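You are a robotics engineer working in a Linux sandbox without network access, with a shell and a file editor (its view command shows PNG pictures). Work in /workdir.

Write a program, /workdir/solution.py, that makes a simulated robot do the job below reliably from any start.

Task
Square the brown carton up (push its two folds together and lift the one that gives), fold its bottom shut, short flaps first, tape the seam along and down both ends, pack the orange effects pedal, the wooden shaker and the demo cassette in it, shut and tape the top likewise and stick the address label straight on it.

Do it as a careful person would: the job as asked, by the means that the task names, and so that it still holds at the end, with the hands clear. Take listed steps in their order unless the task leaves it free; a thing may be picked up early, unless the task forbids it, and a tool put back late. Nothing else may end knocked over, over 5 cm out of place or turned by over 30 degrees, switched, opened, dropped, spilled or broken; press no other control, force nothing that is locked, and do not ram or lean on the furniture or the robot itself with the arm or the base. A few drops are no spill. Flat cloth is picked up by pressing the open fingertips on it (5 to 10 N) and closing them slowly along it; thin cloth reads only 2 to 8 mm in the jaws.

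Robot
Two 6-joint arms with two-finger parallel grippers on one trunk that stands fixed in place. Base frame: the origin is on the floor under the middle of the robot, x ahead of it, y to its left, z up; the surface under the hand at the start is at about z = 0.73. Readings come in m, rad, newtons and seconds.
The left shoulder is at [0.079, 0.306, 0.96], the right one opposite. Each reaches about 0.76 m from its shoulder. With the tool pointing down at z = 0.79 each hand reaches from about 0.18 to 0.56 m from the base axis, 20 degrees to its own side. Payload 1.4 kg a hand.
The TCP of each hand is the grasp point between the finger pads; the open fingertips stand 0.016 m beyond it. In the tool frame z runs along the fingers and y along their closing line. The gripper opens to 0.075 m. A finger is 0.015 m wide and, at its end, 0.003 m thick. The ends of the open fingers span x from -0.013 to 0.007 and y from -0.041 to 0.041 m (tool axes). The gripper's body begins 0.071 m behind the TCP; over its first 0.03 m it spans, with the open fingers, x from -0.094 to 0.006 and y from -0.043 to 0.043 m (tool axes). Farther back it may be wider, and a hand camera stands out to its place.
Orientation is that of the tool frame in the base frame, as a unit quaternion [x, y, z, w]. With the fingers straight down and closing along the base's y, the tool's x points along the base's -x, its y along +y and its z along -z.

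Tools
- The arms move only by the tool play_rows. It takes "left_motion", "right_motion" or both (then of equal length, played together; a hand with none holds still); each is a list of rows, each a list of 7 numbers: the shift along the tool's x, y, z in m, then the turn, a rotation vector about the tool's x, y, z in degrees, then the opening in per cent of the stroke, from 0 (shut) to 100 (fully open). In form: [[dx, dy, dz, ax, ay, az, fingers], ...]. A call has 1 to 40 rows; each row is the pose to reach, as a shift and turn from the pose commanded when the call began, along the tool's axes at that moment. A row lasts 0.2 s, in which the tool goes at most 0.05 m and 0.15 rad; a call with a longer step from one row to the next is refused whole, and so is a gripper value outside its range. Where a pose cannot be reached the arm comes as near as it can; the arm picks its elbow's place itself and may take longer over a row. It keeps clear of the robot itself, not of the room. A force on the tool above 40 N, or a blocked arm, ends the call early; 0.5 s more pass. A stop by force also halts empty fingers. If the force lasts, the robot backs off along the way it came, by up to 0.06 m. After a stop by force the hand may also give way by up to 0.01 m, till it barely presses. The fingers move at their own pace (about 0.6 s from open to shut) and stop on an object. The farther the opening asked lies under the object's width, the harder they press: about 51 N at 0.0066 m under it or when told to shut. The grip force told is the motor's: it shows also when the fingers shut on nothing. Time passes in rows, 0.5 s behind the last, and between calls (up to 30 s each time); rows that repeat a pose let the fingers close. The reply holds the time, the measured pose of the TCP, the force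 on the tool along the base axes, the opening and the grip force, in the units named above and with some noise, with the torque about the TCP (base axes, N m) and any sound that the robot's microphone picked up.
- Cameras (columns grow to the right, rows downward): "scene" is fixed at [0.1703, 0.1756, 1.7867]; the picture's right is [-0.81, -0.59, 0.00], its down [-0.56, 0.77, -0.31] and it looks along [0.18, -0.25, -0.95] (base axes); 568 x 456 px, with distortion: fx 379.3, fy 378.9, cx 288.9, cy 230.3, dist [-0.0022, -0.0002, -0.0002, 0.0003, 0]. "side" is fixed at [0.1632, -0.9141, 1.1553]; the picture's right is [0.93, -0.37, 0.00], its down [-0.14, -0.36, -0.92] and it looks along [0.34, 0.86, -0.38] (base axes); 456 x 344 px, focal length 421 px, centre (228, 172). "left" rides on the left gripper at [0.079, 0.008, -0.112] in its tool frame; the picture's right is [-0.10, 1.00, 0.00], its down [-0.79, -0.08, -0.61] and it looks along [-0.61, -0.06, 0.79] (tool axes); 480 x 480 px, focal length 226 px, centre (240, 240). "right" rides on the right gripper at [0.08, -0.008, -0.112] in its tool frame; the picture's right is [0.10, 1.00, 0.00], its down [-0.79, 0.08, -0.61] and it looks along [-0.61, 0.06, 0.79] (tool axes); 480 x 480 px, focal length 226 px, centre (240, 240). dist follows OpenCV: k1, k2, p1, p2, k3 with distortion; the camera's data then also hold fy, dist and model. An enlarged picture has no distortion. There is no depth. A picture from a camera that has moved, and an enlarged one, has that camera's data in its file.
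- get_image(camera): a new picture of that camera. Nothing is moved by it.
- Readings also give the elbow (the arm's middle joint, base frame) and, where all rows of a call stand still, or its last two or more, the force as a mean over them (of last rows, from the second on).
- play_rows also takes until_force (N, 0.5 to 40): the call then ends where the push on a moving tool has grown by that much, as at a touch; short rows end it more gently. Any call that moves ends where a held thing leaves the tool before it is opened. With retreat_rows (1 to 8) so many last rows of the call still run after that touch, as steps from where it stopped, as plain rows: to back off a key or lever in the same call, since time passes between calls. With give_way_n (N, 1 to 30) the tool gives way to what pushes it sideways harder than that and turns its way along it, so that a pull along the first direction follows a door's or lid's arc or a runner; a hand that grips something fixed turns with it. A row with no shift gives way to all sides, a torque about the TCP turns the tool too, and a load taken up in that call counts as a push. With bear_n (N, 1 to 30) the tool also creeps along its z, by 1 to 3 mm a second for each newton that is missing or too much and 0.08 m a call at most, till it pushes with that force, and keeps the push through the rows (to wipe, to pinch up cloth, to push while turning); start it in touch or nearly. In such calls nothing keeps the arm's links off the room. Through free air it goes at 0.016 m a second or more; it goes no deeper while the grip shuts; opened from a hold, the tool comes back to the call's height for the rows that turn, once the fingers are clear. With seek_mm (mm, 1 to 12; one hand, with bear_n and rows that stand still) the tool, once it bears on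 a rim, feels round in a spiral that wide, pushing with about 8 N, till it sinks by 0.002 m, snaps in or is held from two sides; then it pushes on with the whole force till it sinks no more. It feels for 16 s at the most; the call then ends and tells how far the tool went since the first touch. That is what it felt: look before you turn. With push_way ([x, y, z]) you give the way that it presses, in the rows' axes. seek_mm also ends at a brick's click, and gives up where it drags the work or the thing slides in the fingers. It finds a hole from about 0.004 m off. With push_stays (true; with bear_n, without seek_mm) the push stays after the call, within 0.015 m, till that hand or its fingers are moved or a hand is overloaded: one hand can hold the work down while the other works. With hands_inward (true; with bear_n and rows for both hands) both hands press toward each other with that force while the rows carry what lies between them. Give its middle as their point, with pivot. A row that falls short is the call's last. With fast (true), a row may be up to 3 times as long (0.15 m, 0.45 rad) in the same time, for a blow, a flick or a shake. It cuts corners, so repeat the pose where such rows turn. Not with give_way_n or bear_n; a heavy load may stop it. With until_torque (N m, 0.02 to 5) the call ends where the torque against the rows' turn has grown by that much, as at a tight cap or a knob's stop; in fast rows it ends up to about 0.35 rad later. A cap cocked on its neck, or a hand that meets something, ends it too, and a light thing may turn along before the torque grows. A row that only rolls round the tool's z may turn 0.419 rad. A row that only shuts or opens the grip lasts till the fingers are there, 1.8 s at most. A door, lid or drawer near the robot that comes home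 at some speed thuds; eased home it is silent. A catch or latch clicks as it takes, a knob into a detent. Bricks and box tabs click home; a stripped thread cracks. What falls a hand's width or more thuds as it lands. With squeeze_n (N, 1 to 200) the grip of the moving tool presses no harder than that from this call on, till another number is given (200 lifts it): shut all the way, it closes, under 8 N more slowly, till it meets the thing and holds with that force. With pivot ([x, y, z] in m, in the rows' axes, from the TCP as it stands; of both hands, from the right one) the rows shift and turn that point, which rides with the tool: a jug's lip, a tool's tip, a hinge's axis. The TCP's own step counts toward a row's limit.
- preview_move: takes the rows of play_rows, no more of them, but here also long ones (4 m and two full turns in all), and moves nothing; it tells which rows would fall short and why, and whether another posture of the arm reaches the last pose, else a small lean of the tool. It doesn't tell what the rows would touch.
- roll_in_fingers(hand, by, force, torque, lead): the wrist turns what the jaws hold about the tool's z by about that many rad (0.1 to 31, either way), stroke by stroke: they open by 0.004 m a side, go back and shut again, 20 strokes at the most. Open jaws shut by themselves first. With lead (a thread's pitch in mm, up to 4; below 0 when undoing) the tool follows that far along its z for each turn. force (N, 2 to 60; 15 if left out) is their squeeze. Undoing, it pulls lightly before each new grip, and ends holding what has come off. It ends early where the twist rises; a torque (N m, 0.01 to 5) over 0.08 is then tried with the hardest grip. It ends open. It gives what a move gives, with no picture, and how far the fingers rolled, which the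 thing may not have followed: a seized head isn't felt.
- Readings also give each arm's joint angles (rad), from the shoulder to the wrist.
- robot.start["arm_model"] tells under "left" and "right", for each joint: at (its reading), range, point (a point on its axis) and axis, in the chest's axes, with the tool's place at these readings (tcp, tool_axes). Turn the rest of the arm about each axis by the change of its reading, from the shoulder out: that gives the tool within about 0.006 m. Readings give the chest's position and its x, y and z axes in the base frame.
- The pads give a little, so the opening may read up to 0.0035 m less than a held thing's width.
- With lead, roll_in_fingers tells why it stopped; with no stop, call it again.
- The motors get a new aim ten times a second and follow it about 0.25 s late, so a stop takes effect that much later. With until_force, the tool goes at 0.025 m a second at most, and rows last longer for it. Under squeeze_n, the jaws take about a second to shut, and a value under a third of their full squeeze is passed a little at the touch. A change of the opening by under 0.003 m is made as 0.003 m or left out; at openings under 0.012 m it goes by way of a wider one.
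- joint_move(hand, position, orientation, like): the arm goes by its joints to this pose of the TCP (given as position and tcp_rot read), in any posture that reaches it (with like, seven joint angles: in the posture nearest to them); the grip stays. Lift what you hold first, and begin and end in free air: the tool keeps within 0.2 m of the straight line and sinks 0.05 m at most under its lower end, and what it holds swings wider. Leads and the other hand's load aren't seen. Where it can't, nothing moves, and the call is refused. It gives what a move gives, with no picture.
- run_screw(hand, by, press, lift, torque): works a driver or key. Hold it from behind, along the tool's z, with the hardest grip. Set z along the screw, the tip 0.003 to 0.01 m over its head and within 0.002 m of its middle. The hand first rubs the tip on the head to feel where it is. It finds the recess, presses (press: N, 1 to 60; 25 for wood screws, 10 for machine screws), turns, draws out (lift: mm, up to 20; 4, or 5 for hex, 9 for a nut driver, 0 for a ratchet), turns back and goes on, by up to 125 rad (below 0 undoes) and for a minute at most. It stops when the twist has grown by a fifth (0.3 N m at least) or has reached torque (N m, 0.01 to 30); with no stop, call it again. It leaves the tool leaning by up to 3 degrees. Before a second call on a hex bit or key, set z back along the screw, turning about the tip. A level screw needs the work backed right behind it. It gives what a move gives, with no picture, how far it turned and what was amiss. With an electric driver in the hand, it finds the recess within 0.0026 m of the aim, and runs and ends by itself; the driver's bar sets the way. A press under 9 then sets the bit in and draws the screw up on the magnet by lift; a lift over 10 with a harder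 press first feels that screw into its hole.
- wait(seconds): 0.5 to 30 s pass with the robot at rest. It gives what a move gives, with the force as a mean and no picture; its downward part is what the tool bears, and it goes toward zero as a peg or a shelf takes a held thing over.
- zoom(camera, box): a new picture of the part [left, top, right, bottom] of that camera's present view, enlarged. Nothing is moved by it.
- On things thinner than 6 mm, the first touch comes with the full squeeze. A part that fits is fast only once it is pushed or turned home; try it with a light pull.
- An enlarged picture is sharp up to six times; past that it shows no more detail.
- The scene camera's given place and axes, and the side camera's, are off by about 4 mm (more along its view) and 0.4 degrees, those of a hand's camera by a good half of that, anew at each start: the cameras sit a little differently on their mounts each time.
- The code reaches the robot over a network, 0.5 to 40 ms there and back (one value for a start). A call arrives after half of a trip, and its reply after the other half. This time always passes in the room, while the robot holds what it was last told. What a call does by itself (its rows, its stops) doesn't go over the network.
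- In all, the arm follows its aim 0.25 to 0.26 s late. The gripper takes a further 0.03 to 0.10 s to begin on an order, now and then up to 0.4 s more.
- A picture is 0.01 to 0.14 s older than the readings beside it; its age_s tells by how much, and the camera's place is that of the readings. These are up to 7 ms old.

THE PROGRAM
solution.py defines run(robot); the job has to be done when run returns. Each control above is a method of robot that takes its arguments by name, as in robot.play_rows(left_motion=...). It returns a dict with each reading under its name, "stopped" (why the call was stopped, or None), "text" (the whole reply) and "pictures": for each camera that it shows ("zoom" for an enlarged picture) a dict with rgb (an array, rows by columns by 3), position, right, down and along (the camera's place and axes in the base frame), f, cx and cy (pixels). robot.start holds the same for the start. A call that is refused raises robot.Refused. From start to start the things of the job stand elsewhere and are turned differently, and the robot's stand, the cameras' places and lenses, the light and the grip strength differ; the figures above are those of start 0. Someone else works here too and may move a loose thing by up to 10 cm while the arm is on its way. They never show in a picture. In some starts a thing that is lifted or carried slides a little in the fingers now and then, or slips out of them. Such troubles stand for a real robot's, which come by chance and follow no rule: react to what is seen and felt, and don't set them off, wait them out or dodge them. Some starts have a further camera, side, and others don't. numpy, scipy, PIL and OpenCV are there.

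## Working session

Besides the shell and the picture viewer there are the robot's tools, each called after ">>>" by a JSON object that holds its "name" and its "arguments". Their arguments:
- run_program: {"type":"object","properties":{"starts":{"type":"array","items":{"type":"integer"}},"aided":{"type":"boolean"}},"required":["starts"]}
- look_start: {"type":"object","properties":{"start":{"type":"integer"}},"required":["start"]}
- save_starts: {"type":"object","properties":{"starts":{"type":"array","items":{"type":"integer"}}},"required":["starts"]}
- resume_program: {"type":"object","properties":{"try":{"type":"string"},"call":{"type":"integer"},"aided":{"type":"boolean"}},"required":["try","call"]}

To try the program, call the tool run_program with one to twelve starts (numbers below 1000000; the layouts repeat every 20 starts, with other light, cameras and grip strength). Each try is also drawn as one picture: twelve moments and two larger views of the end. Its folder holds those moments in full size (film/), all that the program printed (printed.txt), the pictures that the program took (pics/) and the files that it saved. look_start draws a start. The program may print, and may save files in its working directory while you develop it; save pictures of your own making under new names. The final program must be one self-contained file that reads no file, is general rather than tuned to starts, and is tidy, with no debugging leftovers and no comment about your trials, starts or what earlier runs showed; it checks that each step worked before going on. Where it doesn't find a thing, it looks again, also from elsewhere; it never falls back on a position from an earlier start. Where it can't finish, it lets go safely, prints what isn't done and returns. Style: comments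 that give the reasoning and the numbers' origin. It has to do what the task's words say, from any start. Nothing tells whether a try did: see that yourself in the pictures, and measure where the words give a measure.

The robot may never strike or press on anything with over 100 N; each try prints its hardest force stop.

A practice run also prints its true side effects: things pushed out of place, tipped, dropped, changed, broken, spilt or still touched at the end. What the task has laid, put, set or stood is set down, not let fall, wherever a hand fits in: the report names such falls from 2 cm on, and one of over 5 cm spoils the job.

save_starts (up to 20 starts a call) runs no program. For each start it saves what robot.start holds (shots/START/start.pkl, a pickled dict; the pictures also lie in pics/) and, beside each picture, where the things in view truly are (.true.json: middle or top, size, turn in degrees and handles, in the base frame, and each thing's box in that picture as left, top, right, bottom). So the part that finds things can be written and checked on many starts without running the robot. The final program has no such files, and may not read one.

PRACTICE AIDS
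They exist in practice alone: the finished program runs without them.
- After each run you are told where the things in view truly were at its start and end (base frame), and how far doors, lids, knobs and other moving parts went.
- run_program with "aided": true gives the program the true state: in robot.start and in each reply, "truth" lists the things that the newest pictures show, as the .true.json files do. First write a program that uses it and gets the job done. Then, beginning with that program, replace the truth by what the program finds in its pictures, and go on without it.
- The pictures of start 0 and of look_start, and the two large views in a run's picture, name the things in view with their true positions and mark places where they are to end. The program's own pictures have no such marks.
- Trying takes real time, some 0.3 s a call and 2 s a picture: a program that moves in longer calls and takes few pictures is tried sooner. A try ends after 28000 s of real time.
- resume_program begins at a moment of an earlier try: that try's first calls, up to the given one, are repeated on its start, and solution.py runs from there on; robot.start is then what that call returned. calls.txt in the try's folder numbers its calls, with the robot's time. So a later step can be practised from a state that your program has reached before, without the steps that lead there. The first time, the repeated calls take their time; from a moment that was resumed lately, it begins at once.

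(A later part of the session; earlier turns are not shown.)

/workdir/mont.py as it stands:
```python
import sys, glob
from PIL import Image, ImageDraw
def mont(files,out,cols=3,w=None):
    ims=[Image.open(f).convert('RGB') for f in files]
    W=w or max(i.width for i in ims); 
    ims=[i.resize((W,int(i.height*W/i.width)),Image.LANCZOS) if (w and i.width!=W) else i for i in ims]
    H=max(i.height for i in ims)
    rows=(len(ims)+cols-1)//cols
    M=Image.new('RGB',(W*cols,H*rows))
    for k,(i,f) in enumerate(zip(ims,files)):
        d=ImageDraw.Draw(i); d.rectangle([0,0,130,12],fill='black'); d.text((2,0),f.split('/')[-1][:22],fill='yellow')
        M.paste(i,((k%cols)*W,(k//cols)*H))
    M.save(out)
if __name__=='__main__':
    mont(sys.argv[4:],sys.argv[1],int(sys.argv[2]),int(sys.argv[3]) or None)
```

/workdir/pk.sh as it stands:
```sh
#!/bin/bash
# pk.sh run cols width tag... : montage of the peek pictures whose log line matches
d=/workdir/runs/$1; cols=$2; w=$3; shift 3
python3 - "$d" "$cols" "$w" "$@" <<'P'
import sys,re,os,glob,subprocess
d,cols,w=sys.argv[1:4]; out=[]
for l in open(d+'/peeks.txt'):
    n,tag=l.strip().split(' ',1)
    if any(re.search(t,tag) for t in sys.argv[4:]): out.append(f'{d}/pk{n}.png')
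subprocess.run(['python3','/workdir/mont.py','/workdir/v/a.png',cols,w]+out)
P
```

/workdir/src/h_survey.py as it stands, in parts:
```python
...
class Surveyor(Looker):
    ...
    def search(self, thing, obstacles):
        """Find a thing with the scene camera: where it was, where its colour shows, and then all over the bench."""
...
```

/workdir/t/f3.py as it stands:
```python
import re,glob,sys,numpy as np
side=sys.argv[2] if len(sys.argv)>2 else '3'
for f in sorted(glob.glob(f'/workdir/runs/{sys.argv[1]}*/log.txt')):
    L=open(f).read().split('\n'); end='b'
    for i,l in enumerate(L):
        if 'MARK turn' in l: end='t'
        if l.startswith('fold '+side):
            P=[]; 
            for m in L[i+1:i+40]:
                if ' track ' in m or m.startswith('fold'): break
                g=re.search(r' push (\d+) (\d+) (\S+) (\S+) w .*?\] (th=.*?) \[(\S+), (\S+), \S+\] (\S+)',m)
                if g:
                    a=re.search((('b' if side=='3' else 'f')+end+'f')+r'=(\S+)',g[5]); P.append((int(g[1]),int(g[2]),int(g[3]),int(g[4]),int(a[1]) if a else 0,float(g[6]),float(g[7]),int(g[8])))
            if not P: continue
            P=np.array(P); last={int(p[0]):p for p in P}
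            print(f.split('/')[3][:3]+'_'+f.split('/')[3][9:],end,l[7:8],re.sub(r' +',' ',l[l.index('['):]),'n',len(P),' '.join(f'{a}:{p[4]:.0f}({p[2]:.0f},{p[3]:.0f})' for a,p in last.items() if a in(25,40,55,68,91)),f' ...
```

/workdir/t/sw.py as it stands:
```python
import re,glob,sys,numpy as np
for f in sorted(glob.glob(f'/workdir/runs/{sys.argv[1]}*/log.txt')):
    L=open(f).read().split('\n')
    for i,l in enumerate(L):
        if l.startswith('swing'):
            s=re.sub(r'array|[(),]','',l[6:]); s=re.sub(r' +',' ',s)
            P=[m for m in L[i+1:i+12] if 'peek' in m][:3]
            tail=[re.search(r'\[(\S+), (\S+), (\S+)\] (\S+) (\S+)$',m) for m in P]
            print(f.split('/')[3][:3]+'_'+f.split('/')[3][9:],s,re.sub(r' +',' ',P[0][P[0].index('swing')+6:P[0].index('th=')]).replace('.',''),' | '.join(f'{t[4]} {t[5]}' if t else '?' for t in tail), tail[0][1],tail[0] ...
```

```bash
cd /workdir; sed -n '/MARK close1/,$p' runs/108_start39/log.txt | grep -v "^  File\|^    \|^$" | cut -c1-190 | grep -v " roll \|^ *$" | tail -70
```

```text
MARK close1 call 306 t=502 real 216 MB 207
arrange 0 0.62 1.3 [1.0, 1.0, 1.0, 0.62, 1.0, 1.0, 1.0]
shift tape gun right 3.74 [ 0.4458 -0.4633  3.1558] [ 0.36 -0.48 30.  ]
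confirm tape gun 0.81 [10.  -6.  -0.5]
[316 t=518] taken tape gun right 0.0219 [ 0.26 -0.   -0.97]
confirm tape gun 0.98 [ 6.5 -4.   0.1]
[334 t=545] taken tape gun right 0.0219 [ 0.26  0.   -0.97]
holder 0.89 [ 0.64 -0.   -0.77]
flaps hold it up 15.0 [90. 74. 49. 49.]
[342 t=567] peek held [-0.0298 -0.0039  0.179 ] [-1.9  2.  14.4] th=89 bbf=90 fbf=90 lbf=95 rbf=90 [0.367, -0.239, 0.856] -58 90
[347 t=576] peek leg th=89 bbf=90 fbf=90 lbf=95 rbf=90 [0.367, -0.238, 0.856] -58 90
[356 t=590] peek first end th=89 bbf=90 fbf=90 lbf=95 rbf=90 [0.367, -0.239, 0.856] -58 90
[364 t=612] peek top th=89 bbf=90 fbf=90 lbf=95 rbf=90 [0.367, -0.238, 0.856] -58 90
anchor [0.52] [  0.09 -45.    65.   -30.  ]
[368 t=618] peek anchor [-0.0911  0.0477  0.1786] [ 1.3 -1.2 14.5] th=89 bbf=90 fbf=90 lbf=95 rbf=90 [0.367, -0.238, 0.856] -58 90
[379 t=630] peek second end [-0.0891  0.0491  0.1785] [ 1.8 -0.2 13.1] th=89 bbf=90 fbf=90 lbf=94 rbf=90 [0.481, -0.246, 0.863] -19 90
[383 t=638] peek cut th=89 bbf=90 fbf=90 lbf=94 rbf=90 btf=10 [0.54, -0.198, 0.874] 10 91
[394 t=661] track 0.95 [  0.533  -0.166 -13.042] 89 [90. 90. 90. 90.] | true th=89 fbf=90 [0.514, -0.235, 0.856] -13 90 err [ 0. -6.  1.] -0.0
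tape [[7.5, 7.4, 7.5, 7.7, 7.6, 7.6, 7.5, 7.7, 7.4, 7.6, 7.5, 7.6, 7.6, 7.7, 7.5, 7.6, 7.5], [-1.2, -1.0, -1.4, -1.3, -1.4, -1.3, -1.1, -1.4, -1.2, -1.3, -1.4, -1.3, -1.5, -1.3, -1.5, -1.3, 
tape [[9.4, 3.3, 0.1], [-1.5, -0.7, -0.1]]
tape [[-1.3, -2.6, -2.7], [0.1, 0.9, 1.0]]
MARK seal1 call 406 t=690 real 177 MB 233
arrange 0 -4.03 -16.11 [1.0, 1.0, 1.0, 1.0, -4.03, -3.64, -3.9, -3.97]
TROUBLE /workdir/src/q_job.py", line 77, in attempt
a_base.Cramped: there is no room for the hands
[411 t=701] track 0.95 [  0.533  -0.167 -12.951] 89 [90. 90. 90. 90.] | true th=89 bbf=90 fbf=90 lbf=94 [0.514, -0.235, 0.856] -13 90 err [ 1. -6.  1.] 0.0
places [  0.39   -0.08  -12.951] [-7.21 -8.46]
arrange 150 0.5 0.4 [1.0, 1.0, 1.0, 1.0]
arrange 1290 1.0 0.8 [1.0, 1.0, 1.0, 1.0]
arrange 1290 1.0 -8.2 [1.0, 1.0, 1.0, 1.0]
arrange 1290 1.0 -17.2 [1.0, 1.0, 1.0, 1.0]
TROUBLE t recent call last):
a_base.Cramped: there is no room for the hands
[416 t=720] track 0.94 [  0.533  -0.166 -12.94 ] 89 [90. 90. 90. 90.] | true th=89 fbf=90 lbf=94 [0.514, -0.235, 0.856] -13 90 err [ 1. -6.  0.] 0.1
places [  0.39  -0.08 -12.94] [-7.2  -8.47]
arrange 150 0.5 0.4 [1.0, 1.0, 1.0, 1.0]
arrange 1290 1.0 0.8 [1.0, 1.0, 1.0, 1.0]
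arrange 1290 1.0 -8.2 [1.0, 1.0, 1.0, 1.0]
arrange 1290 1.0 -17.2 [1.0, 1.0, 1.0, 1.0]
TROUBLE t recent call last):
a_base.Cramped: there is no room for the hands
[421 t=738] track 0.94 [  0.534  -0.167 -12.998] 89 [90. 90. 90. 90.] | true th=89 fbf=90 lbf=94 [0.514, -0.235, 0.856] -13 90 err [ 1. -6.  1.] 0.0
places [  0.39   -0.09  -12.998] [-7.23 -8.46]
arrange 30 0.5 0.4 [1.0, 1.0, 1.0, 1.0]
arrange 1290 1.0 0.8 [1.0, 1.0, 1.0, 1.0]
drag [  0.5338  -0.1667 -12.9975] [  0.38    -0.13   -12.9975] 180 -30
[427 t=759] peek slid 0.0000 [ 0. -0.  0.] [ 4.7 -0.8 10.8] th=89 bbf=90 fbf=90 lbf=94 rbf=90 [0.364, -0.193, 0.856] -13 90
[430 t=764] track 0.98 [  0.384  -0.124 -13.044] 87 [90. 90. 90. 90.] | true th=89 bbf=90 fbf=90 lbf=94 rbf=90 [0.364, -0.193, 0.856] -13 90 err [-1. -5.  1.] -0.0
arrange 0 -1.83 -7.32 [-0.67, 0.15, 1.0, 0.07, -1.53, -1.58, -1.51, -1.83]
TROUBLE /workdir/src/q_job.py", line 77, in attempt
a_base.Cramped: there is no room for the hands
ine 76, in turn_over
a_base.Cramped: there is no room for the hands
[431 t=764] peek failed th=89 bbf=90 fbf=90 lbf=94 rbf=90 [0.364, -0.193, 0.856] -13 90
```

```bash
cd /workdir; cat src/m_tape.py
```

```text
from l_fold import *

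ROLLER, ROLLER_RADIUS = vec(0.1415, -0.05, 0.029), 0.012  # the roller's middle, in the gun's frame
END = LONG + CARD / 2 + ROLLER_RADIUS  # from the carton's middle to that of a roller on an end wall
LEG = 0.062  # how far down the ends the roller goes; the tape stops about 15 mm short of that
STICK = 6.0  # N on the roller: the tape sticks where it is rolled on with about 4, and the joints' friction takes up to 2
ANCHOR = 13.0  # N on the carton's top keep it from sliding under that, at a friction of 0.3 both above and below
SIDE = {"left": -1, "right": 1}


def strip(top):
    """The roller's place along the seam and over the top, and the gun's pitch, at the turning points of a strip.

    The tape wraps the roller on one side only, so the gun has to pitch forward as it goes round the carton. On a high
    carton it pitches further, which keeps its handle under the left arm. At 39 degrees its blade meets the last wall.
    """
    return ((-END - 0.02, -0.055, -10), (-END, 0.012, -10), (0.04, 0.012, 25),
            (END, 0.012, np.interp(top, (0.105, 0.179), (62, 78))), (END, -LEG, 50), (END, -LEG, 33), (END + 0.03, -LEG, 45))


def gun_at(frame, top, along, up, pitch):
    """The gun's frame with its roller over the seam, which it follows from right to left."""
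    return frame * Pose((-along, 0, top + up), aim(vec(0, -1, 0), vec(sin(pitch), 0, -cos(pitch)))) * Pose(-ROLLER)


def leaning(azimuth, lean, roll):
    """Tool axes that lean from straight down toward an azimuth; at roll 0 the camera is underneath."""
    return aim(heading(azimuth) * sin(lean)[..., None] - UP * cos(lean)[..., None], -UP) @ turn(UP, roll)


def holding(frame, top, lean, yaw=0.0):
    """The open left hand with one fingertip on each long flap."""
    return frame * tipped(xyz(-0.03, 0, top), leaning(yaw + 0 * lean, lean, 0))


def least_gap(some, others):
    """The gap between two sets of balls, for each of a stack of them."""
    if len(some) > 40:
        return in_parts(least_gap, some, others, size=40)
    a, b = some[..., :3], others[..., :3]
    square = dot(a, a)[..., None] + dot(b, b)[..., None, :] - 2 * a @ b.swapaxes(-1, -2)
    return (np.sqrt(np.abs(square)) - some[..., 3, None] - others[..., None, :, 3]).min((-1, -2))


def tape_contrast(picture, middles, across):
    """How much redder and how much lighter a strip is at these points than beside it; 1 is the least that tape shows.

    Tape goes 0.7 of the step from card's colour to its roll's (0.2 in deep shade), or shines where it mirrors a lamp.
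    Bare card differs by under 0.05 in both. Places that the robot hides are left out.
    """
    pixels = picture.view.pixel((middles[:, None] + np.outer((-0.012, 0.012, -0.042, 0.042), across)).reshape(-1, 3))
    tint, light = log_colour(picture.view.rgb)
    step = vec(*TINTS["tape"]) - TINTS["card"]
    images = (tint @ step / (step @ step) / 0.12, light / 0.12)
    contrast = np.column_stack([sample(image, pixels).reshape(-1, 4) @ vec(1, 1, -1, -1) / 2 for image in images])
    log("tape", np.round(contrast.T, 1).tolist())  #D
    return contrast[sample(picture.hidden * 1.0, pixels).reshape(-1, 4).max(1) == 0]


class Taper(Folder):
    """Tapes the seam with the tape gun."""

    tape_look = None  # the contrast of the taped seam in the scene camera

    def strip_room(self, frames, top):
        """The right hand's stations for a strip, and the balls that the gun goes through."""
        guns = [gun_at(frames, top, *point) for point in strip(top)]
        balls = np.vstack([block.balls(0.025) for block in self.things["tape gun"].blocks])
        return ([("right", gun * gun_grasp(), 0.024, []) for gun in guns], np.concatenate([placed(balls, gun) for gun in guns], -2))

    def last_turn(self, frames, top):
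        """The gun's frames on its way round the left end, and the right hand's commands for them."""
        guns = [gun_at(frames, top, *point) for point in strip(top)[3:6]]
        return guns, [self.arm["right"].pushing(gun * gun_grasp(), (GUN_WEIGHT * UP, gun(GUN_MIDDLE)), (force, gun(ROLLER)))
                      for gun, force in zip(guns, (-STICK * UP, STICK * frames.R[..., 0], STICK * frames.R[..., 0]))]

    def anchors(self, frames, top, styles):
        """For each style and frame: the left hand pressing on the far flap, past the gun at the left end; and its ease."""
        left, (guns, commands) = self.arm["left"], self.last_turn(frames, top)
        balls = np.vstack([block.balls(0.02) for block in self.things["tape gun"].blocks])
        swept = np.concatenate([placed(balls, gun) for gun in guns], -2)
        passing = np.concatenate([self.guard("right", command) for command in commands], -2)
        lid = span((-LONG, LONG), (-SHORT, SHORT), (0, top))
        poses, eases = [], []
        for along, *angles in zip(*styles):
            tool = tipped(vec(-along, 0.046, top), leaning(*angles))
            pose = frames * tool
            room = np.minimum(least_gap(arm_balls(left, left.solve(pose)[0], hand_balls(0.0))[:, 16:], swept),
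                              least_gap(self.guard("left", self.pressing("left", pose, -ANCHOR * UP)), passing) - 0.005)
            poses.append(pose)
            # Pressed down near its corner, the carton would swing round that.
            eases.append(np.minimum(self.ease("left", pose, self.fixed(), (), 0.0), room / 0.03) - 10 * max(along - 0.06, 0)
                         - (clearance(placed(hand_balls(0.0)[8:], tool), [lid]) < 0.001))
        return Pose.stack(poses), np.array(eases)

    def anchor(self, top):
        """Pin the carton down with the left hand and pull against the roller's push, where the robot lets the gun go by."""
        frame = self.carton.frame
        styles = grid((0.03, 0.045, 0.06, 0.075, 0.09), np.arange(-60, -14, 15), (55, 65), np.arange(-90, 1, 30))
        poses, eases = self.anchors(Pose.stack([frame]), top, styles)
        for k in np.argsort(-eases[:, 0])[[0, 1, 2, 4, 7, 11, 16, 22]]:
            pose = poses[k, 0]
            command = self.pressing("left", pose, -ANCHOR * UP - 2.5 * frame.R[:, 0])
            log("anchor", np.round(eases[k], 2), np.array(styles)[:, k])  #D
            self.travel("left", pose.moved(0.025 * UP), self.obstacles())
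            if self.allowed({"left": [command] * 4, "right": [self.cmd["right"]] + self.last_turn(frame, top)[1]}):
                return self.move({"left": [pose, command]}, speed=0.08, hold=1)
        self.park("left", self.obstacles())

    def seal(self):
        """Tape the seam, and once more if there are bare places."""
        strips = 0
        while not (self.carton.flaps.min() == 90 and self.taped()):
            strips += 1
            if strips > 4:
                raise Failed("the tape does not cover the seam")
            try:
                self.tape()
            except Slipped:
                self.lift_off("left")
                self.lost("right")
            self.track()

    def seam_contrast(self):
        seam = self.carton.frame(xyz(np.linspace(-0.097, 0.097, 17), 0, self.carton.top()))
        across = self.carton.frame.R[:, 1]
        sides = np.vstack([seam + 0.045 * across, seam - 0.045 * across])
        self.clear_view(sides, self.obstacles())
        return tape_contrast(self.look("scene", sides), seam, across)

    def taped(self):
        """Whether there is tape on the whole seam, and 40 mm down both ends."""
        frame, seam = self.carton.frame, self.seam_contrast()
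        self.tape_look, shown = np.median(seam, 0), list(seam)
        for hand, side in SIDE.items():
            leg = frame(xyz(side * (LONG + CARD / 2), 0, self.carton.top() - vec(0.034, 0.04, 0.046)))
            self.face(hand, leg.mean(0), side * frame.R[:, 0])
            # An end may lie in deep shade, where a third of the contrast has to do; the mean takes the grain out.
            contrast = tape_contrast(self.look(hand), leg, frame.R[:, 1])
            shown += [3 * contrast.mean(0)] if len(contrast) else []
            self.park(hand, self.obstacles(), np.vstack(self.carton.shape()))
        return all(np.abs(contrast).max() > 1 for contrast in shown)

    def tape(self):
        carton = self.carton
        top = carton.top()
        stations, swept = self.strip_room(Pose.stack([carton.frame]), top)
        self.arrange(stations, 0.0, swept)
        self.park("left", self.obstacles())
        self.fetch(self.things["tape gun"], uses(self.things["tape gun"]))
        rest, tool = self.last_seen, self.held["right"][1]
        self.travel("right", self.bearing_load("right", gun_at(carton.frame, top, -END - 0.04, 0, -10) * tool), self.obstacles(), 0.15)
        self.check_hold("right")
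        self.hold_shut(top)
        self.first_end(top)
        # The tape keeps the flaps shut from here on, and the roller's own pressure keeps the carton in its place.
        carton.reshape(flaps=np.full(4, 90.0), colours=("card", "tape"))
        self.lift_off("left", -0.5 * carton.frame.R[:, 0])
        self.move({"left": [0.0]})
        self.park("left", self.obstacles() + [Cloud("gun", swept[0])])
        self.second_end(top)
        self.lift_off("left")
        self.park("left", self.obstacles(), np.vstack(carton.shape()))
        self.put("right", rest)

    def hold_shut(self, top):
        """Press both long flaps down with the left hand, which also keeps the carton from sliding under the roller.

        Each flap takes 6.5 N near its edge. The less the hand leans, the harder it can press.
        """
        carton = self.carton
        lean, yaw = grid(np.arange(20, 66, 5), np.arange(-30, 31, 10))
        poses = holding(carton.frame, top, lean, yaw)
        ease = self.rate([("left", poses.moved(rise * UP), 0.06, [carton.body()]) for rise in (0, 0.08)], self.obstacles(carton)[1:])
        pose = poses[int((np.minimum(5 * ease, 1) - np.abs(yaw) / 100 - lean / 30).argmax())]
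        log("holder", round(ease.max(), 2), np.round(pose.R[:, 2] @ carton.frame.R, 2))  #D
        push = 0.25 * carton.frame.R[:, 0] - UP
        self.reach("left", pose.moved(0.08 * UP), 0.06)
        self.move({"left": [pose.moved(0.045 * UP), self.pressing("left", pose.moved(0.02 * UP), 8 * push), 0.04]}, speed=0.06, hold=2)
        log("flaps hold it up", np.round(1000 * (self.tip("left")[2] - BENCH - top)), np.round(carton.flaps))  #D
        # Two folded flaps hold the hand up by 11 to 17 mm; one that it has missed is still too upright.
        if carton.flaps.min() < 90 and self.tip("left")[2] - BENCH - top < 0.007:
            self.lift_off("left")
            self.doubt(3)
            raise Failed("a flap stands open")
        lag = LAG
        for _ in range(5):
            # A hand that the flaps still hold up lags by that much more; one that is taken for blocked stops pressing.
            high = max(self.tip("left")[2] - BENCH - top, 0)
            if self.move({"left": self.pressing("left", pose.moved(high * UP), 16 * push, lag)}, speed=0.04, hold=2):
                lag -= 0.008
            elif high < 0.005:
                break
        if not -0.015 < self.tip("left")[2] - BENCH - top < 0.012:
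            self.lift_off("left")
            raise Failed("the flaps can't be held shut")
        peek(self, f"held {carton.frame.inv()(self.tip('left'))} {self.force('left')}")  #D

    def roller(self, top):
        """Where the roller is: along the seam, and over the top."""
        x, _, z = self.carton.frame.inv()((self.pose("right") * self.held["right"][1].inv())(ROLLER))
        return -x, z - top

    def roll(self, top, along, up, pitch, forward=0.0, down=0.0, hold=1):
        """Bring the roller to a place and have it push there with these forces; returns where it has got to."""
        frame, tool = self.carton.frame, self.held["right"][1]
        gun = gun_at(frame, top, along, up, pitch)
        command = self.bearing_load("right", gun * tool, (-forward * frame.R[:, 0] - down * UP, gun(ROLLER)))
        self.move({"right": command}, speed=0.04, spin=15, hold=hold)
        self.check_hold("right")
        log(now(self), "roll", np.round([along * 1000, up * 1000, pitch, forward, down]), np.round(1000 * frame.inv()((self.pose("right") * tool.inv())(ROLLER)) * (-1, 1, 1) - (0, 0, 1000 * top)), np.round((self.force("right") + 4.3 * UP) @ frame.R))  #D
        return self.roller(top)

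    def first_end(self, top):
        """Roll the tape up the right end and onto the top."""
        self.roll(top, *strip(top)[0])
        # Where the roller meets the wall tells where the carton is, as the gun lies in the hand.
        wall = -END
        self.carton.frame *= Pose((wall - self.roll(top, wall + 0.002, -LEG, -10, 2.5, hold=2)[0], 0, 0))
        slid = 0.0
        for up, force in ((-LEG, STICK + 1.5), (0, STICK + 0.5)):  # the tape's end has to take hold
            # The wall and the arm give 3 mm; more than that is the carton sliding on.
            more = max(self.roll(top, wall, up, -10, force)[0] - wall - 0.007, 0)
            self.carton.frame, slid = self.carton.frame * Pose((-more, 0, 0)), slid + more
        peek(self, "leg", self.carton.frame(LONG, 0, top - 0.03), 0.09)  #D
        # Under pressure the roller would snap over the edge and run on loose, so it is set down anew just behind it.
        self.roll(top, wall, 0.004, -10, 0, hold=0)
        for along in wall + vec(0.02, 0.025, 0.03):
            self.roll(top, along - 0.008, 0.024, -10, hold=0)
            self.roll(top, along, 0.018, -10, hold=0)
            level = self.roll(top, along, ROLLER_RADIUS, -10, 0.1, STICK + 1)[1]
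            if level > 0.003:
                break
        else:
            level = ROLLER_RADIUS  # with the tape stuck on, the only way out is to go on and cut it
        self.roll(top, max(-0.04 - slid, along), level, -8, 0.6, STICK + 1, hold=2)
        peek(self, "first end", self.carton.frame(LONG, 0, top - 0.03), 0.09)  #D

    def second_end(self, top):
        """Roll on along the seam and down the left end, and cut the tape."""
        level, steep, u = self.roller(top)[1], strip(top)[3][2], self.carton.frame.R[:, 0]
        for along, pitch in ((0.02, 15), (0.05, 35), (0.07, 55), (0.085, steep)):
            along, level = self.roll(top, along, level, pitch, 0.6, STICK + 1, hold=2)
        peek(self, "top")  #D
        self.anchor(top)
        peek(self, f"anchor {self.carton.frame.inv()(self.tip('left'))} {self.force('left')}")  #D
        for along in np.arange(along + 0.006, END + 0.015, 0.006):
            wall, up = self.roll(top, along, level, steep, 0.6, STICK if along < LONG else 4)
            if up < level - 0.008:
                break
        # Pressed to the wall less than a centimetre under the edge, the roller would climb back over that.
        level, first = level - ROLLER_RADIUS, 0.013
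        wall, up = self.roll(top, max(wall, END - 0.006), level - first, steep, -1.5)
        for down, pitch in ((first + max(up - level + first, 0), steep), (0.038, (steep + 50) / 2), (LEG, 50)):
            self.roll(top, wall, level - down, pitch, -STICK, 0.6)
        peek(self, f"second end {self.carton.frame.inv()(self.tip('left'))} {self.force('left')}")  #D
        wall, up = self.roller(top)
        for pitch in (42, 33):
            self.roll(top, wall, up, pitch, -3, hold=2)
        self.roll(top, wall + 0.035, up, 45)
        peek(self, "cut")  #D
```

```bash
cd /workdir; sed -n '/peek top/,/peek cut/p' runs/108_start39/log.txt | cut -c1-200; grep -n "ltf" runs/108_start25/log.txt | head -5 | cut -c1-200; ./pk.sh 108_start39 4 400 top anchor second cut
```

```text
[364 t=612] peek top th=89 bbf=90 fbf=90 lbf=95 rbf=90 [0.367, -0.238, 0.856] -58 90
anchor [0.52] [  0.09 -45.    65.   -30.  ]
[368 t=618] peek anchor [-0.0911  0.0477  0.1786] [ 1.3 -1.2 14.5] th=89 bbf=90 fbf=90 lbf=95 rbf=90 [0.367, -0.238, 0.856] -58 90
[369 t=619] roll [86.  7. 78.  1.  6.] [81. -1.  7.] [ 0. -0.  7.]
[370 t=620] roll [92.  7. 78.  1.  6.] [85. -1.  7.] [ 1. -0.  6.]
[371 t=621] roll [98.  7. 78.  1.  6.] [91. -2.  6.] [ 1. -0.  8.]
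[372 t=622] roll [104.   7.  78.   1.   6.] [97. -1.  6.] [-0. -0.  7.]
[373 t=623] roll [110.   7.  78.   1.   4.] [105.  -0.   7.] [1. 0. 5.]
[374 t=624] roll [116.   7.  78.   1.   4.] [123.   6.  -3.] [-1. -1.  2.]
[375 t=625] roll [123. -18.  78.  -2.   0.] [123.   3. -25.] [-2.  1.  1.]
[376 t=627] roll [123. -18.  78.  -6.   1.] [111.  -8. -21.] [-4. -0.  0.]
[377 t=628] roll [123. -43.  64.  -6.   1.] [ 92. -21. -36.] [-3. -1.  0.]
[378 t=630] roll [123. -67.  50.  -6.   1.] [ 73. -29. -60.] [-2. -1.  0.]
[379 t=630] peek second end [-0.0891  0.0491  0.1785] [ 1.8 -0.2 13.1] th=89 bbf=90 fbf=90 lbf=94 rbf=90 [0.481, -0.246, 0.863] -19 90
[380 t=633] roll [ 73. -60.  42.  -3.   0.] [ 46. -17. -61.] [-2. -3.  0.]
[381 t=635] roll [ 73. -60.  33.  -3.   0.] [ 43. -19. -67.] [-1. -2.  0.]
[382 t=638] roll [108. -60.  45.   0.   0.] [103.  -2. -67.] [-1. -2. -0.]
[383 t=638] peek cut th=89 bbf=90 fbf=90 lbf=94 rbf=90 btf=10 [0.54, -0.198, 0.874] 10 91
160:[323 t=575] peek hangs th=89 lbf=91 rbf=90 ltf=15 rtf=11 [0.449, -0.173, 0.782] -63 90
161:[325 t=581] peek down th=89 fbf=90 lbf=91 rbf=90 ltf=56 rtf=2 [0.475, -0.137, 0.782] -69 90
162:[329 t=592] track 0.9 [  0.402  -0.166 -67.934] 89 [0. 0. 0. 0.] | true th=89 ltf=29 rtf=2 [0.475, -0.137, 0.782] -69 90 err [-1. -1.  1.] 1.1
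170:[342 t=625] track 0.92 [  0.457  -0.141 -49.844] 89 [0. 0. 0. 0.] | true th=89 ltf=29 rtf=2 [0.516, -0.088, 0.782] -50 90 err [ 0. -5.  1.] 0.2
171:[344 t=627] track 0.92 [  0.457  -0.142 -49.93 ] 89 [0. 0. 0. 0.] | true th=89 ltf=29 [0.516, -0.088, 0.782] -50 90 err [ 1. -6.  1.] 0.1
```

View /workdir/v/a.png

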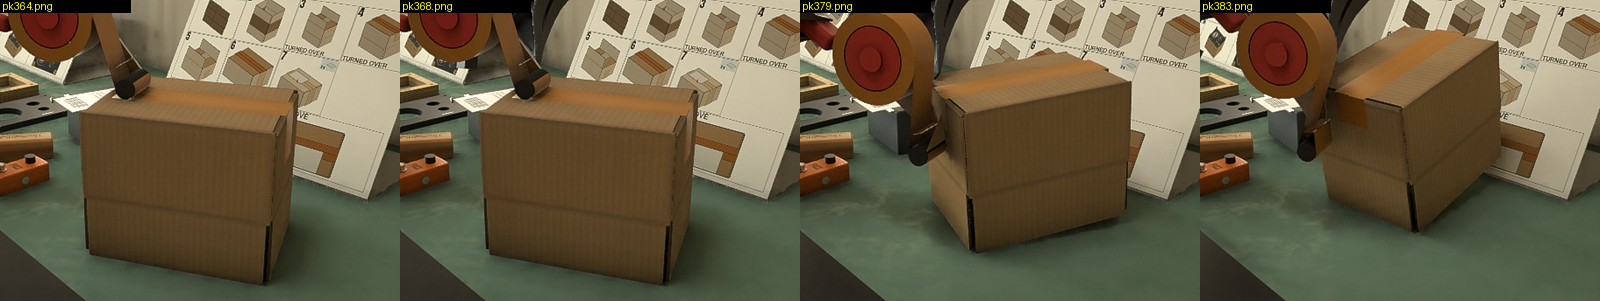

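```bash
cd /workdir; cat > t/an.py <<'EOF'
import re,glob,sys,numpy as np
rows=[]
for f in sorted(glob.glob(f'/workdir/runs/{sys.argv[1]}*/log.txt')):
    L=open(f).read().split('\n')
    for i,l in enumerate(L):
        if 'peek anchor' in l:
            a=[m for m in L[:i] if m.startswith('anchor')][-1]
            n=np.array(re.sub(r'[\[\]]',' ',a[6:]).split(),float)
            c=[m for m in L[i:i+25] if 'peek second end' in m]
            g=lambda m: re.search(r'\[(\S+), (\S+), (\S+)\] (\S+) (\S+)$',m)
            if not c or not g(l) or not g(c[0]): continue
            A,C=g(l),g(c[0]); tip=re.search(r'anchor \[([^\]]*)\] \[([^\]]*)\]',l)
            rows.append((float(A[3])>0.8,n[1],f.split('/')[3][:3]+'_'+f.split('/')[3][9:],n[0],n[2:],A[1],A[2],A[4],'turn',int(C[4])-int(A[4]),re.sub(' +',' ',tip[1]),re.sub(' +',' ',tip[2])))
for r in sorted(rows,key=lambda r:r[:3]): print(*r)
EOF
python3 t/an.py '10[5-8]' | cut -c1-150
```

```text
False 0.03 105_11 1.17 [-45.  65. -60.] 0.478 -0.156 -52 turn 0 -0.0315 0.0476 0.1044  0.5 0.1 11.1
False 0.03 107_26 1.17 [-45.  65. -60.] 0.496 -0.151 -54 turn 0 -0.032 0.0476 0.1021  2.2 -1.6 11.3
False 0.03 108_53 1.17 [-45.  65. -60.] 0.469 -0.168 -58 turn 0 -0.0321 0.0465 0.1035  1.2 -2.4 10.8
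False 0.045 105_14 1.1 [-45.  65. -60.] 0.497 -0.168 -58 turn 0 -0.0464 0.0493 0.1031  1. -1.2 11.8
False 0.045 105_33 1.08 [-45.  65. -60.] 0.467 -0.158 -60 turn 0 -0.0455 0.0486 0.1027  2.3 -1.8 12.3
False 0.045 107_20 1.1 [-45.  65. -60.] 0.52 -0.132 -51 turn 0 -0.0463 0.0497 0.1049  1.3 -1.1 12.3
False 0.045 107_52 1.04 [-45.  65. -60.] 0.477 -0.095 -56 turn 0 -0.0463 0.0483 0.1037  1.7 0.8 14.3
False 0.045 107_9 1.11 [-45.  65. -60.] 0.486 -0.162 -58 turn 0 -0.0478 0.0477 0.103  -0.5 1.5 13.4
False 0.045 108_21 1.1 [-45.  65. -60.] 0.505 -0.119 -55 turn 0 -0.0468 0.0477 0.1047 -0.2 0.2 13.4
False 0.045 108_28 1.1 [-45.  65. -60.] 0.501 -0.158 -55 turn 0 -0.0467 0.0478 0.1034  0.1 -0.4 11.6
False 0.045 108_31 1.1 [-45.  65. -60.] 0.502 -0.161 -56 turn 0 -0.0467 0.047 0.1023 -1.3 -0.6 12.8
False 0.045 108_34 1.1 [-45.  65. -60.] 0.491 -0.162 -57 turn 0 -0.047 0.0484 0.1033 -0.3 0. 12.1
False 0.045 108_34 1.1 [-45.  65. -60.] 0.491 -0.162 -56 turn 0 -0.0463 0.0494 0.103   0.3 1.1 12.1
False 0.045 108_70 0.99 [-45.  65. -60.] 0.488 -0.149 -59 turn 0 -0.0463 0.0464 0.105   1.3 -0.3 12.5
False 0.06 105_18 0.96 [-45.  65. -60.] 0.463 -0.143 -59 turn 0 -0.0616 0.0493 0.1054  0.6 -0.4 13.7
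False 0.06 105_2 0.94 [-45.  65. -60.] 0.535 -0.103 -52 turn 0 -0.0626 0.0486 0.1038  0.2 -1.2 13.2
False 0.06 105_43 0.98 [-45.  65. -60.] 0.469 -0.2 -63 turn 0 -0.0625 0.0471 0.1025  1.8 0. 11.3
False 0.06 107_35 0.98 [-45.  65. -60.] 0.482 -0.17 -58 turn 0 -0.0614 0.0453 0.1038  0.9 -0.7 11.6
False 0.06 107_38 0.93 [-45.  65. -30.] 0.505 -0.064 -50 turn 0 -0.0619 0.0488 0.1061  1. 0. 14.7
False 0.06 107_43 0.93 [-45.  65. -60.] 0.507 -0.147 -59 turn 0 -0.0631 0.0476 0.1017  0.1 -1. 11.6
False 0.06 108_24 0.99 [-45.  65. -60.] 0.474 -0.135 -58 turn 0 -0.0622 0.0476 0.1043  0.6 -0.5 12.8
False 0.06 108_29 0.98 [-45.  65. -60.] 0.494 -0.165 -59 turn 0 -0.0606 0.049 0.1042  2.3 -0.6 13.7
False 0.06 108_70 0.58 [-45.  65.   0.] 0.488 -0.148 -59 turn 0 -0.111 0.0414 0.0378 -0.5 0. 0.8
False 0.075 105_19 0.8 [-45.  65. -60.] 0.484 -0.164 -60 turn 0 -0.0768 0.0482 0.1041  1.4 -0.2 12.9
False 0.075 108_22 0.78 [-45.  65. -60.] 0.499 -0.157 -58 turn 0 -0.0761 0.0484 0.1034  1.6 -1.2 13.3
False 0.09 107_27 0.63 [-45.  65. -90.] 0.37 0.06 -65 turn -4 -0.1159 0.049 0.0387 0.4 0. 2.4
False 0.09 107_27 0.4 [-45.  65. -60.] 0.448 -0.215 -69 turn 0 -0.0921 0.0476 0.1023  1.6 -1.2 14.3
True 0.045 105_11 1.02 [-45.  65. -30.] 0.352 -0.238 -58 turn 0 -0.0479 0.0486 0.1802  3. -1.3 13.5
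True 0.045 105_14 1.1 [-45.  65. -60.] 0.348 -0.239 -58 turn 2 -0.0472 0.0487 0.1766  1.2 -1.3 13.7
True 0.045 105_18 1.09 [-45.  65. -60.] 0.374 -0.218 -54 turn 0 -0.0461 0.0464 0.1789 -0.5 0.6 13.6
True 0.045 105_33 1.1 [-45.  65. -60.] 0.35 -0.239 -57 turn 0 -0.0472 0.0462 0.1765  0.2 -0.5 12.2
True 0.045 107_9 0.67 [-30.  65. -30.] 0.306 -0.273 -66 turn 0 -0.047 0.0469 0.179   1.8 -0.1 11.5
True 0.045 108_24 0.48 [-30.  65. -30.] 0.326 -0.23 -61 turn 0 -0.0447 0.0479 0.1804  1. -2.8 10.5
True 0.045 108_31 1.1 [-45.  65. -60.] 0.35 -0.24 -58 turn 2 -0.0474 0.0489 0.1763  0.9 -0.5 12.9
True 0.06 105_43 0.98 [-45.  65. -60.] 0.341 -0.273 -62 turn 0 -0.0628 0.044 0.1764  1.4 -0.4 13.3
True 0.06 105_43 0.91 [-45.  65. -30.] 0.344 -0.279 -62 turn 3 -0.0631 0.0448 0.1784  2.4 -0.9 12.1
True 0.06 105_9 0.33 [-30.  65. -30.] 0.226 -0.216 -86 turn 2 -0.0913 0.0537 0.1158  2.1 -0.8 0.1
True 0.06 107_16 0.86 [-45.  65. -30.] 0.306 -0.268 -66 turn 3 -0.062 0.0496 0.1791  1.5 -0.1 14.1
True 0.06 107_17 0.62 [-45.  65. -90.] 0.309 -0.264 -66 turn 2 -0.0621 0.045 0.174   1.7 -1. 12.2
True 0.06 107_20 0.38 [-30.  65. -30.] 0.309 -0.251 -66 turn 1 -0.062 0.0469 0.1807  1.6 1. 13.5
True 0.06 107_21 0.97 [-45.  65. -60.] 0.351 -0.242 -59 turn 0 -0.0617 0.0477 0.1793  0.2 -1.3 13.1
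True 0.06 107_26 0.98 [-45.  65. -60.] 0.393 -0.209 -53 turn 0 -0.0624 0.0479 0.1756  1.6 -0.9 11.8
True 0.06 107_38 0.91 [-45.  65. -60.] 0.372 -0.208 -54 turn 0 -0.0618 0.0468 0.1785  0.9 0.1 14.5
True 0.06 107_43 0.98 [-45.  65. -60.] 0.331 -0.26 -62 turn 2 -0.0628 0.0472 0.177   1.9 -1.3 13.3
True 0.06 107_9 0.96 [-45.  65. -30.] 0.32 -0.289 -63 turn 0 -0.0616 0.0466 0.1792  0.7 -0.2 11.8
True 0.06 108_21 0.98 [-45.  65. -60.] 0.353 -0.238 -59 turn 0 -0.0622 0.0475 0.1789  0.7 -1.4 12.6
True 0.06 108_53 0.92 [-45.  65. -30.] 0.353 -0.235 -59 turn 0 -0.0624 0.0464 0.1788  1.1 0. 13.4
True 0.06 108_70 0.8 [-45.  65. -30.] 0.373 -0.22 -57 turn 0 -0.0615 0.0472 0.1801  0.9 -0.9 13.9
True 0.075 105_19 0.73 [-45.  65. -60.] 0.362 -0.234 -57 turn 0 -0.0763 0.0476 0.1781  1.5 -0.7 13.2
True 0.075 105_2 0.67 [-45.  65. -60.] 0.367 -0.237 -57 turn 0 -0.0761 0.0463 0.1778  1.3 -0.5 11.8
True 0.075 107_27 0.67 [-45.  65. -30.] 0.33 -0.252 -63 turn 2 -0.0779 0.0462 0.1776  0.1 -1. 12.8
True 0.075 107_35 0.79 [-45.  65. -60.] 0.369 -0.233 -57 turn 3 -0.0769 0.0478 0.1778  1.1 -0.7 13.6
True 0.075 107_52 0.71 [-45.  65. -30.] 0.388 -0.165 -54 turn 0 -0.0778 0.0481 0.1797  1.1 -0.7 13.3
True 0.075 108_25 0.77 [-45.  65. -60.] 0.368 -0.223 -58 turn 0 -0.0765 0.048 0.1778  1. -0.9 12.7
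True 0.075 108_28 0.38 [-45.  65.   0.] 0.312 -0.25 -66 turn 2 -0.0798 0.045 0.1784 -1.4 -0.6 13.8
True 0.075 108_29 0.39 [-45.  65.   0.] 0.302 -0.269 -69 turn 2 -0.0789 0.0449 0.1801  0.1 -0.5 13.1
True 0.075 108_34 0.29 [-30.  65. -30.] 0.316 -0.218 -67 turn 2 -0.0782 0.0479 0.178  -0.1 0.5 12.9
True 0.09 105_43 0.54 [-45.  65. -30.] 0.324 -0.26 -65 turn 3 -0.0928 0.0463 0.1776  1.1 -0.5 14.8
True 0.09 108_22 0.5 [-45.  65. -30.] 0.378 -0.23 -58 turn 1 -0.0921 0.0475 0.1793  0.6 -0.6 12. 
True 0.09 108_39 0.52 [-45.  65. -30.] 0.367 -0.238 -58 turn 39 -0.0911 0.0477 0.1786  1.3 -1.2 14.5
```

```bash
cd /workdir/t; python3 sw.py '108'; cd ..; grep -h "peek hangs\|peek down" runs/10[78]*/log.txt | grep -o "peek [a-z]*\|[lr]tf=[0-9-]*" | tr '\n' ' ' | sed 's/peek hangs/\nH/g; s/peek down/ D/g' | sort | uniq -c; echo; sed -n '/MARK close2/,/MARK seal2/p' runs/108_start70/log.txt | grep -A12 -m1 "peek top" | cut -c1-170;  python3 t/f3.py '108' 3 | cut -c1-170
```

```text
108_21 [[ 0.87 -0.25 -0.43] [-0.5 0.71 -0.49]] [-109 -23 92] [-8 1 1] [110 -26 87] [ 7 -1 -0]  -61 90 | -57 129 | -58 90 0.359 -0.236
108_22 [[ 0.87 -0.25 -0.43] [-0.5 0.6 -0.63]] [-108 -25 94] [-7 -0 -0] [110 -24 89] [ 8 -0 -0]  -57 90 | -58 147 | -57 96 0.383 -0.232
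108_24 [[ 0.87 -0.38 -0.32] [-0.64 0.6 -0.48]] [-109 -23 92] [-7 0 -0] [110 -25 89] [7 0 0]  -65 90 | -67 90 | -71 90 0.335 -0.23
108_25 [[ 0.87 -0.25 -0.43] [-0.5 0.6 -0.63]] [-109 -22 90] [-9 0 0] [110 -27 89] [ 7 -0 -1]  -61 90 | -63 90 | -69 90 0.374 -0.218
108_28 [[ 0.87 -0.38 -0.32] [-0.5 0.71 -0.49]] [-107 -22 94] [-7 0 0] [109 -27 89] [ 7 -1 1]  -68 90 | -64 147 | -65 92 0.33 -0.26
108_29 [[ 0.87 -0.25 -0.43] [-0.64 0.48 -0.6 ]] [-107 -23 93] [-7 0 0] [110 -27 88] [ 7 -1 -0]  -69 90 | -69 146 | -71 90 0.312 -0.276
108_31 [[ 0.87 -0.25 -0.43] [-0.5 0.6 -0.63]] [-107 -23 94] [-7 2 -1] [108 -28 88] [ 8 -1 0]  -58 90 | -55 141 | -57 90 0.36 -0.242
108_34 [[ 0.87 -0.25 -0.43] [-0.64 0.48 -0.6 ]] [-108 -24 92] [-7 0 -0] [110 -27 89] [ 6 -0 -0]  -65 90 | -63 90 | -63 80 0.324 -0.222
108_53 [[ 0.87 -0.25 -0.43] [-0.64 0.6 -0.48]] [-107 -24 92] [-7 1 -0] [106 -28 88] [8 0 0]  -59 90 | -58 148 | -58 90 0.356 -0.237
108_70 [[ 0.87 -0.25 -0.43] [-0.64 0.6 -0.48]] [-107 -25 95] [-7 0 -1] [108 -25 90] [ 7 -0 -2]  -58 90 | -56 132 | -58 90 0.377 -0.22
      1 
     11 H  D 
      1 H  D ltf=14 
      1 H  D ltf=6 
      1 H ltf=11  D ltf=20 
      1 H ltf=13 rtf=11  D ltf=54 
      1 H ltf=15 rtf=11  D ltf=56 rtf=2 
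      1 H ltf=16 rtf=9  D ltf=18 
      1 H ltf=24  D ltf=18 
      1 H ltf=5  D ltf=5 
      1 H ltf=6  D ltf=25 
      1 H ltf=8  D ltf=44 

[560 t=993] peek top th=89 fbf=90 lbf=90 btf=90 ftf=90 ltf=95 [0.488, -0.148, 0.782] -59 90
anchor [0.58] [  0.06 -45.    65.     0.  ]
[564 t=1000] peek anchor [-0.111   0.0414  0.0378] [-0.5  0.   0.8] th=89 bbf=90 fbf=90 lbf=90 rbf=90 btf=90 ftf=90 ltf=95 [0.488, -0.148, 0.782] -59 90
[565 t=1001]   !! ["right hand out of reach, approached as far as the arm can: row 1 (row 1: the arm would meet the robot's body; short by 0.007 m and 0.017 rad)"]
[565 t=1001] roll [117. -92.  62.   1.   4.] [112.   9. -93.] [1. 0. 1.]
[566 t=1001]   !! ["right hand out of reach, approached as far as the arm can: row 1 (row 1: the arm would meet the robot's body; short by 0.003 m and 0.0 rad)"]
[566 t=1001] roll [123. -92.  62.   1.   4.] [113.   9. -93.] [ 3. -0.  0.]
[567 t=1002] roll [129. -92.  62.   1.   4.] [113.   9. -93.] [ 5.  1. -1.]
[568 t=1003] roll [135. -92.  62.   1.   4.] [111.   8. -92.] [ 7.  3. -1.]
[569 t=1004]   !! ["right hand out of reach, approached as far as the arm can: row 1 (row 1: the arm would meet the robot's body; short by 0.007 m and 0.017 rad)"]
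[569 t=1004] roll [ 114. -117.   62.   -2.    0.] [110.   7. -92.] [ 6.  1. -1.]
[570 t=1005]   !! ["right hand out of reach, approached as far as the arm can: row 1 (row 1: the arm would meet the robot's body; short by 0.007 m and 0.035 rad)"]
[570 t=1005] roll [ 110. -142.   62.   -6.    1.] [111.   7. -92.] [ 6.  3. -1.]
108_21 b l [ 1. -20. 0.08] n 10 25:16(2,2) 40:44(-7,-5) 55:58(-1,-5) 68:79(-1,-12) 91:90(4,0) slid 9 -2 at 0.31 -60
108_21 t r [1. 0. 0.] n 8 25:50(2,-4) 40:50(-2,-7) 55:50(-1,-6) 68:50(-6,-10) 91:50(-2,-4) slid 11 2 at 0.49 -52
108_22 b l [ 1. -30. 0.06] n 8 25:18(0,0) 40:37(-1,1) 55:58(-3,-6) 68:78(-3,-11) 91:90(4,1) slid 9 -1 at 0.39 -57
108_22 t l [ 1. -20. 0.08] n 10 25:50(-5,-6) 40:50(-1,-5) 55:50(1,-6) 68:50(1,-10) 91:50(6,-1) slid 4 2 at 0.50 -60
108_24 b l [ 1. -20. 0.04] n 10 25:14(2,1) 40:55(-14,-19) 55:57(-3,-9) 68:68(0,-7) 91:90(4,-1) slid 13 0 at 0.31 -62
108_24 t l [ 1. -20. 0.06] n 8 25:50(1,-3) 40:50(4,-2) 55:50(1,-6) 68:50(-1,-11) 91:50(5,0) slid 5 2 at 0.48 -60
108_25 b l [ 1. -30. 0.04] n 11 25:15(3,0) 40:50(-11,-14) 55:59(-2,-9) 68:74(2,-11) 91:90(7,-2) slid 8 -2 at 0.35 -48
108_28 b l [ 1. -20. 0.08] n 9 25:14(2,1) 40:40(-6,-3) 55:56(-4,-5) 68:80(-5,-15) 91:90(2,-2) slid 9 -1 at 0.30 -67
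108_28 t r [ 1. 0. -0.08] n 8 25:50(-1,-5) 40:50(-1,-6) 55:50(-2,-6) 68:50(-7,-10) 91:50(-4,-6) slid 10 -4 at 0.47 -63
108_29 b l [ 1. -20. 0.08] n 9 25:15(3,1) 40:37(-3,-2) 55:55(-4,-5) 68:74(-2,-10) 91:90(4,0) slid 9 -1 at 0.29 -72
108_29 t l [ 1. -20. 0.08] n 10 25:51(-1,-5) 40:51(0,-6) 55:50(1,-8) 68:50(3,-9) 91:50(8,-2) slid 3 1 at 0.50 -60
108_31 b l [ 1. -20. 0.08] n 9 25:16(4,1) 40:45(-6,-8) 55:56(-2,-5) 68:80(-5,-15) 91:90(2,-2) slid 10 -1 at 0.30 -72
108_31 t r [ 1. 10. -0.08] n 8 25:50(1,-8) 40:50(0,-8) 55:50(-1,-8) 68:50(-2,-8) 91:50(1,-5) slid 8 -3 at 0.50 -56
108_34 b l [ 1. -20. 0.08] n 8 25:18(0,-2) 40:32(2,1) 55:54(-3,-5) 68:75(-4,-11) 91:90(2,-2) slid 10 -1 at 0.33 -68
108_34 t l [ 1. -20. 0.08] n 9 25:50(-1,-3) 40:50(-2,-5) 55:50(-1,-7) 68:50(1,-15) 91:50(7,-2) slid 2 0 at 0.49 -57
108_39 b l [ 1. -30. 0.06] n 8 25:19(-2,-2) 40:34(0,1) 55:57(-4,-6) 68:73(-2,-8) 91:90(3,0) slid 11 -3 at 0.37 -62
108_53 b l [ 1. -20. 0.08] n 9 25:16(2,2) 40:38(-3,-1) 55:56(-2,-4) 68:78(-4,-12) 91:90(2,-1) slid 13 -1 at 0.31 -64
108_53 t l [ 1. -20. 0.08] n 10 25:50(-2,-4) 40:50(0,-5) 55:49(3,-5) 68:49(2,-16) 91:49(7,-2) slid 4 2 at 0.47 -60
108_70 b l [ 1. -20. 0.08] n 9 25:15(3,0) 40:46(-9,-10) 55:56(-3,-6) 68:78(-3,-12) 91:90(4,0) slid 7 0 at 0.35 -56
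108_70 t l [ 1. -20. 0.08] n 10 25:50(-3,-6) 40:50(-5,-10) 55:50(0,-8) 68:50(2,-11) 91:50(7,-1) slid 2 1 at 0.49 -60
```

```bash
cd /workdir; grep -l "peek down.*ltf=[245][0-9] " runs/10[78]*/log.txt; for r in 108_start25; do cat runs/$r/peeks.txt | grep -n "swing\|hangs\|down"; ls runs/$r/pics | awk -F_ '$1>=320 && $1<=330' | grep png; done; ./pk.sh 108_start25 3 520 swing hangs down
```

```text
runs/107_start17/log.txt
runs/107_start35/log.txt
runs/107_start9/log.txt
runs/108_start24/log.txt
runs/108_start25/log.txt
13:321 swing [-109.  -22.   90.] [-9.  0.  0.] [110. -27.  89.] [ 7. -0. -1.]
14:323 hangs
15:325 down
322_zoom.png
```

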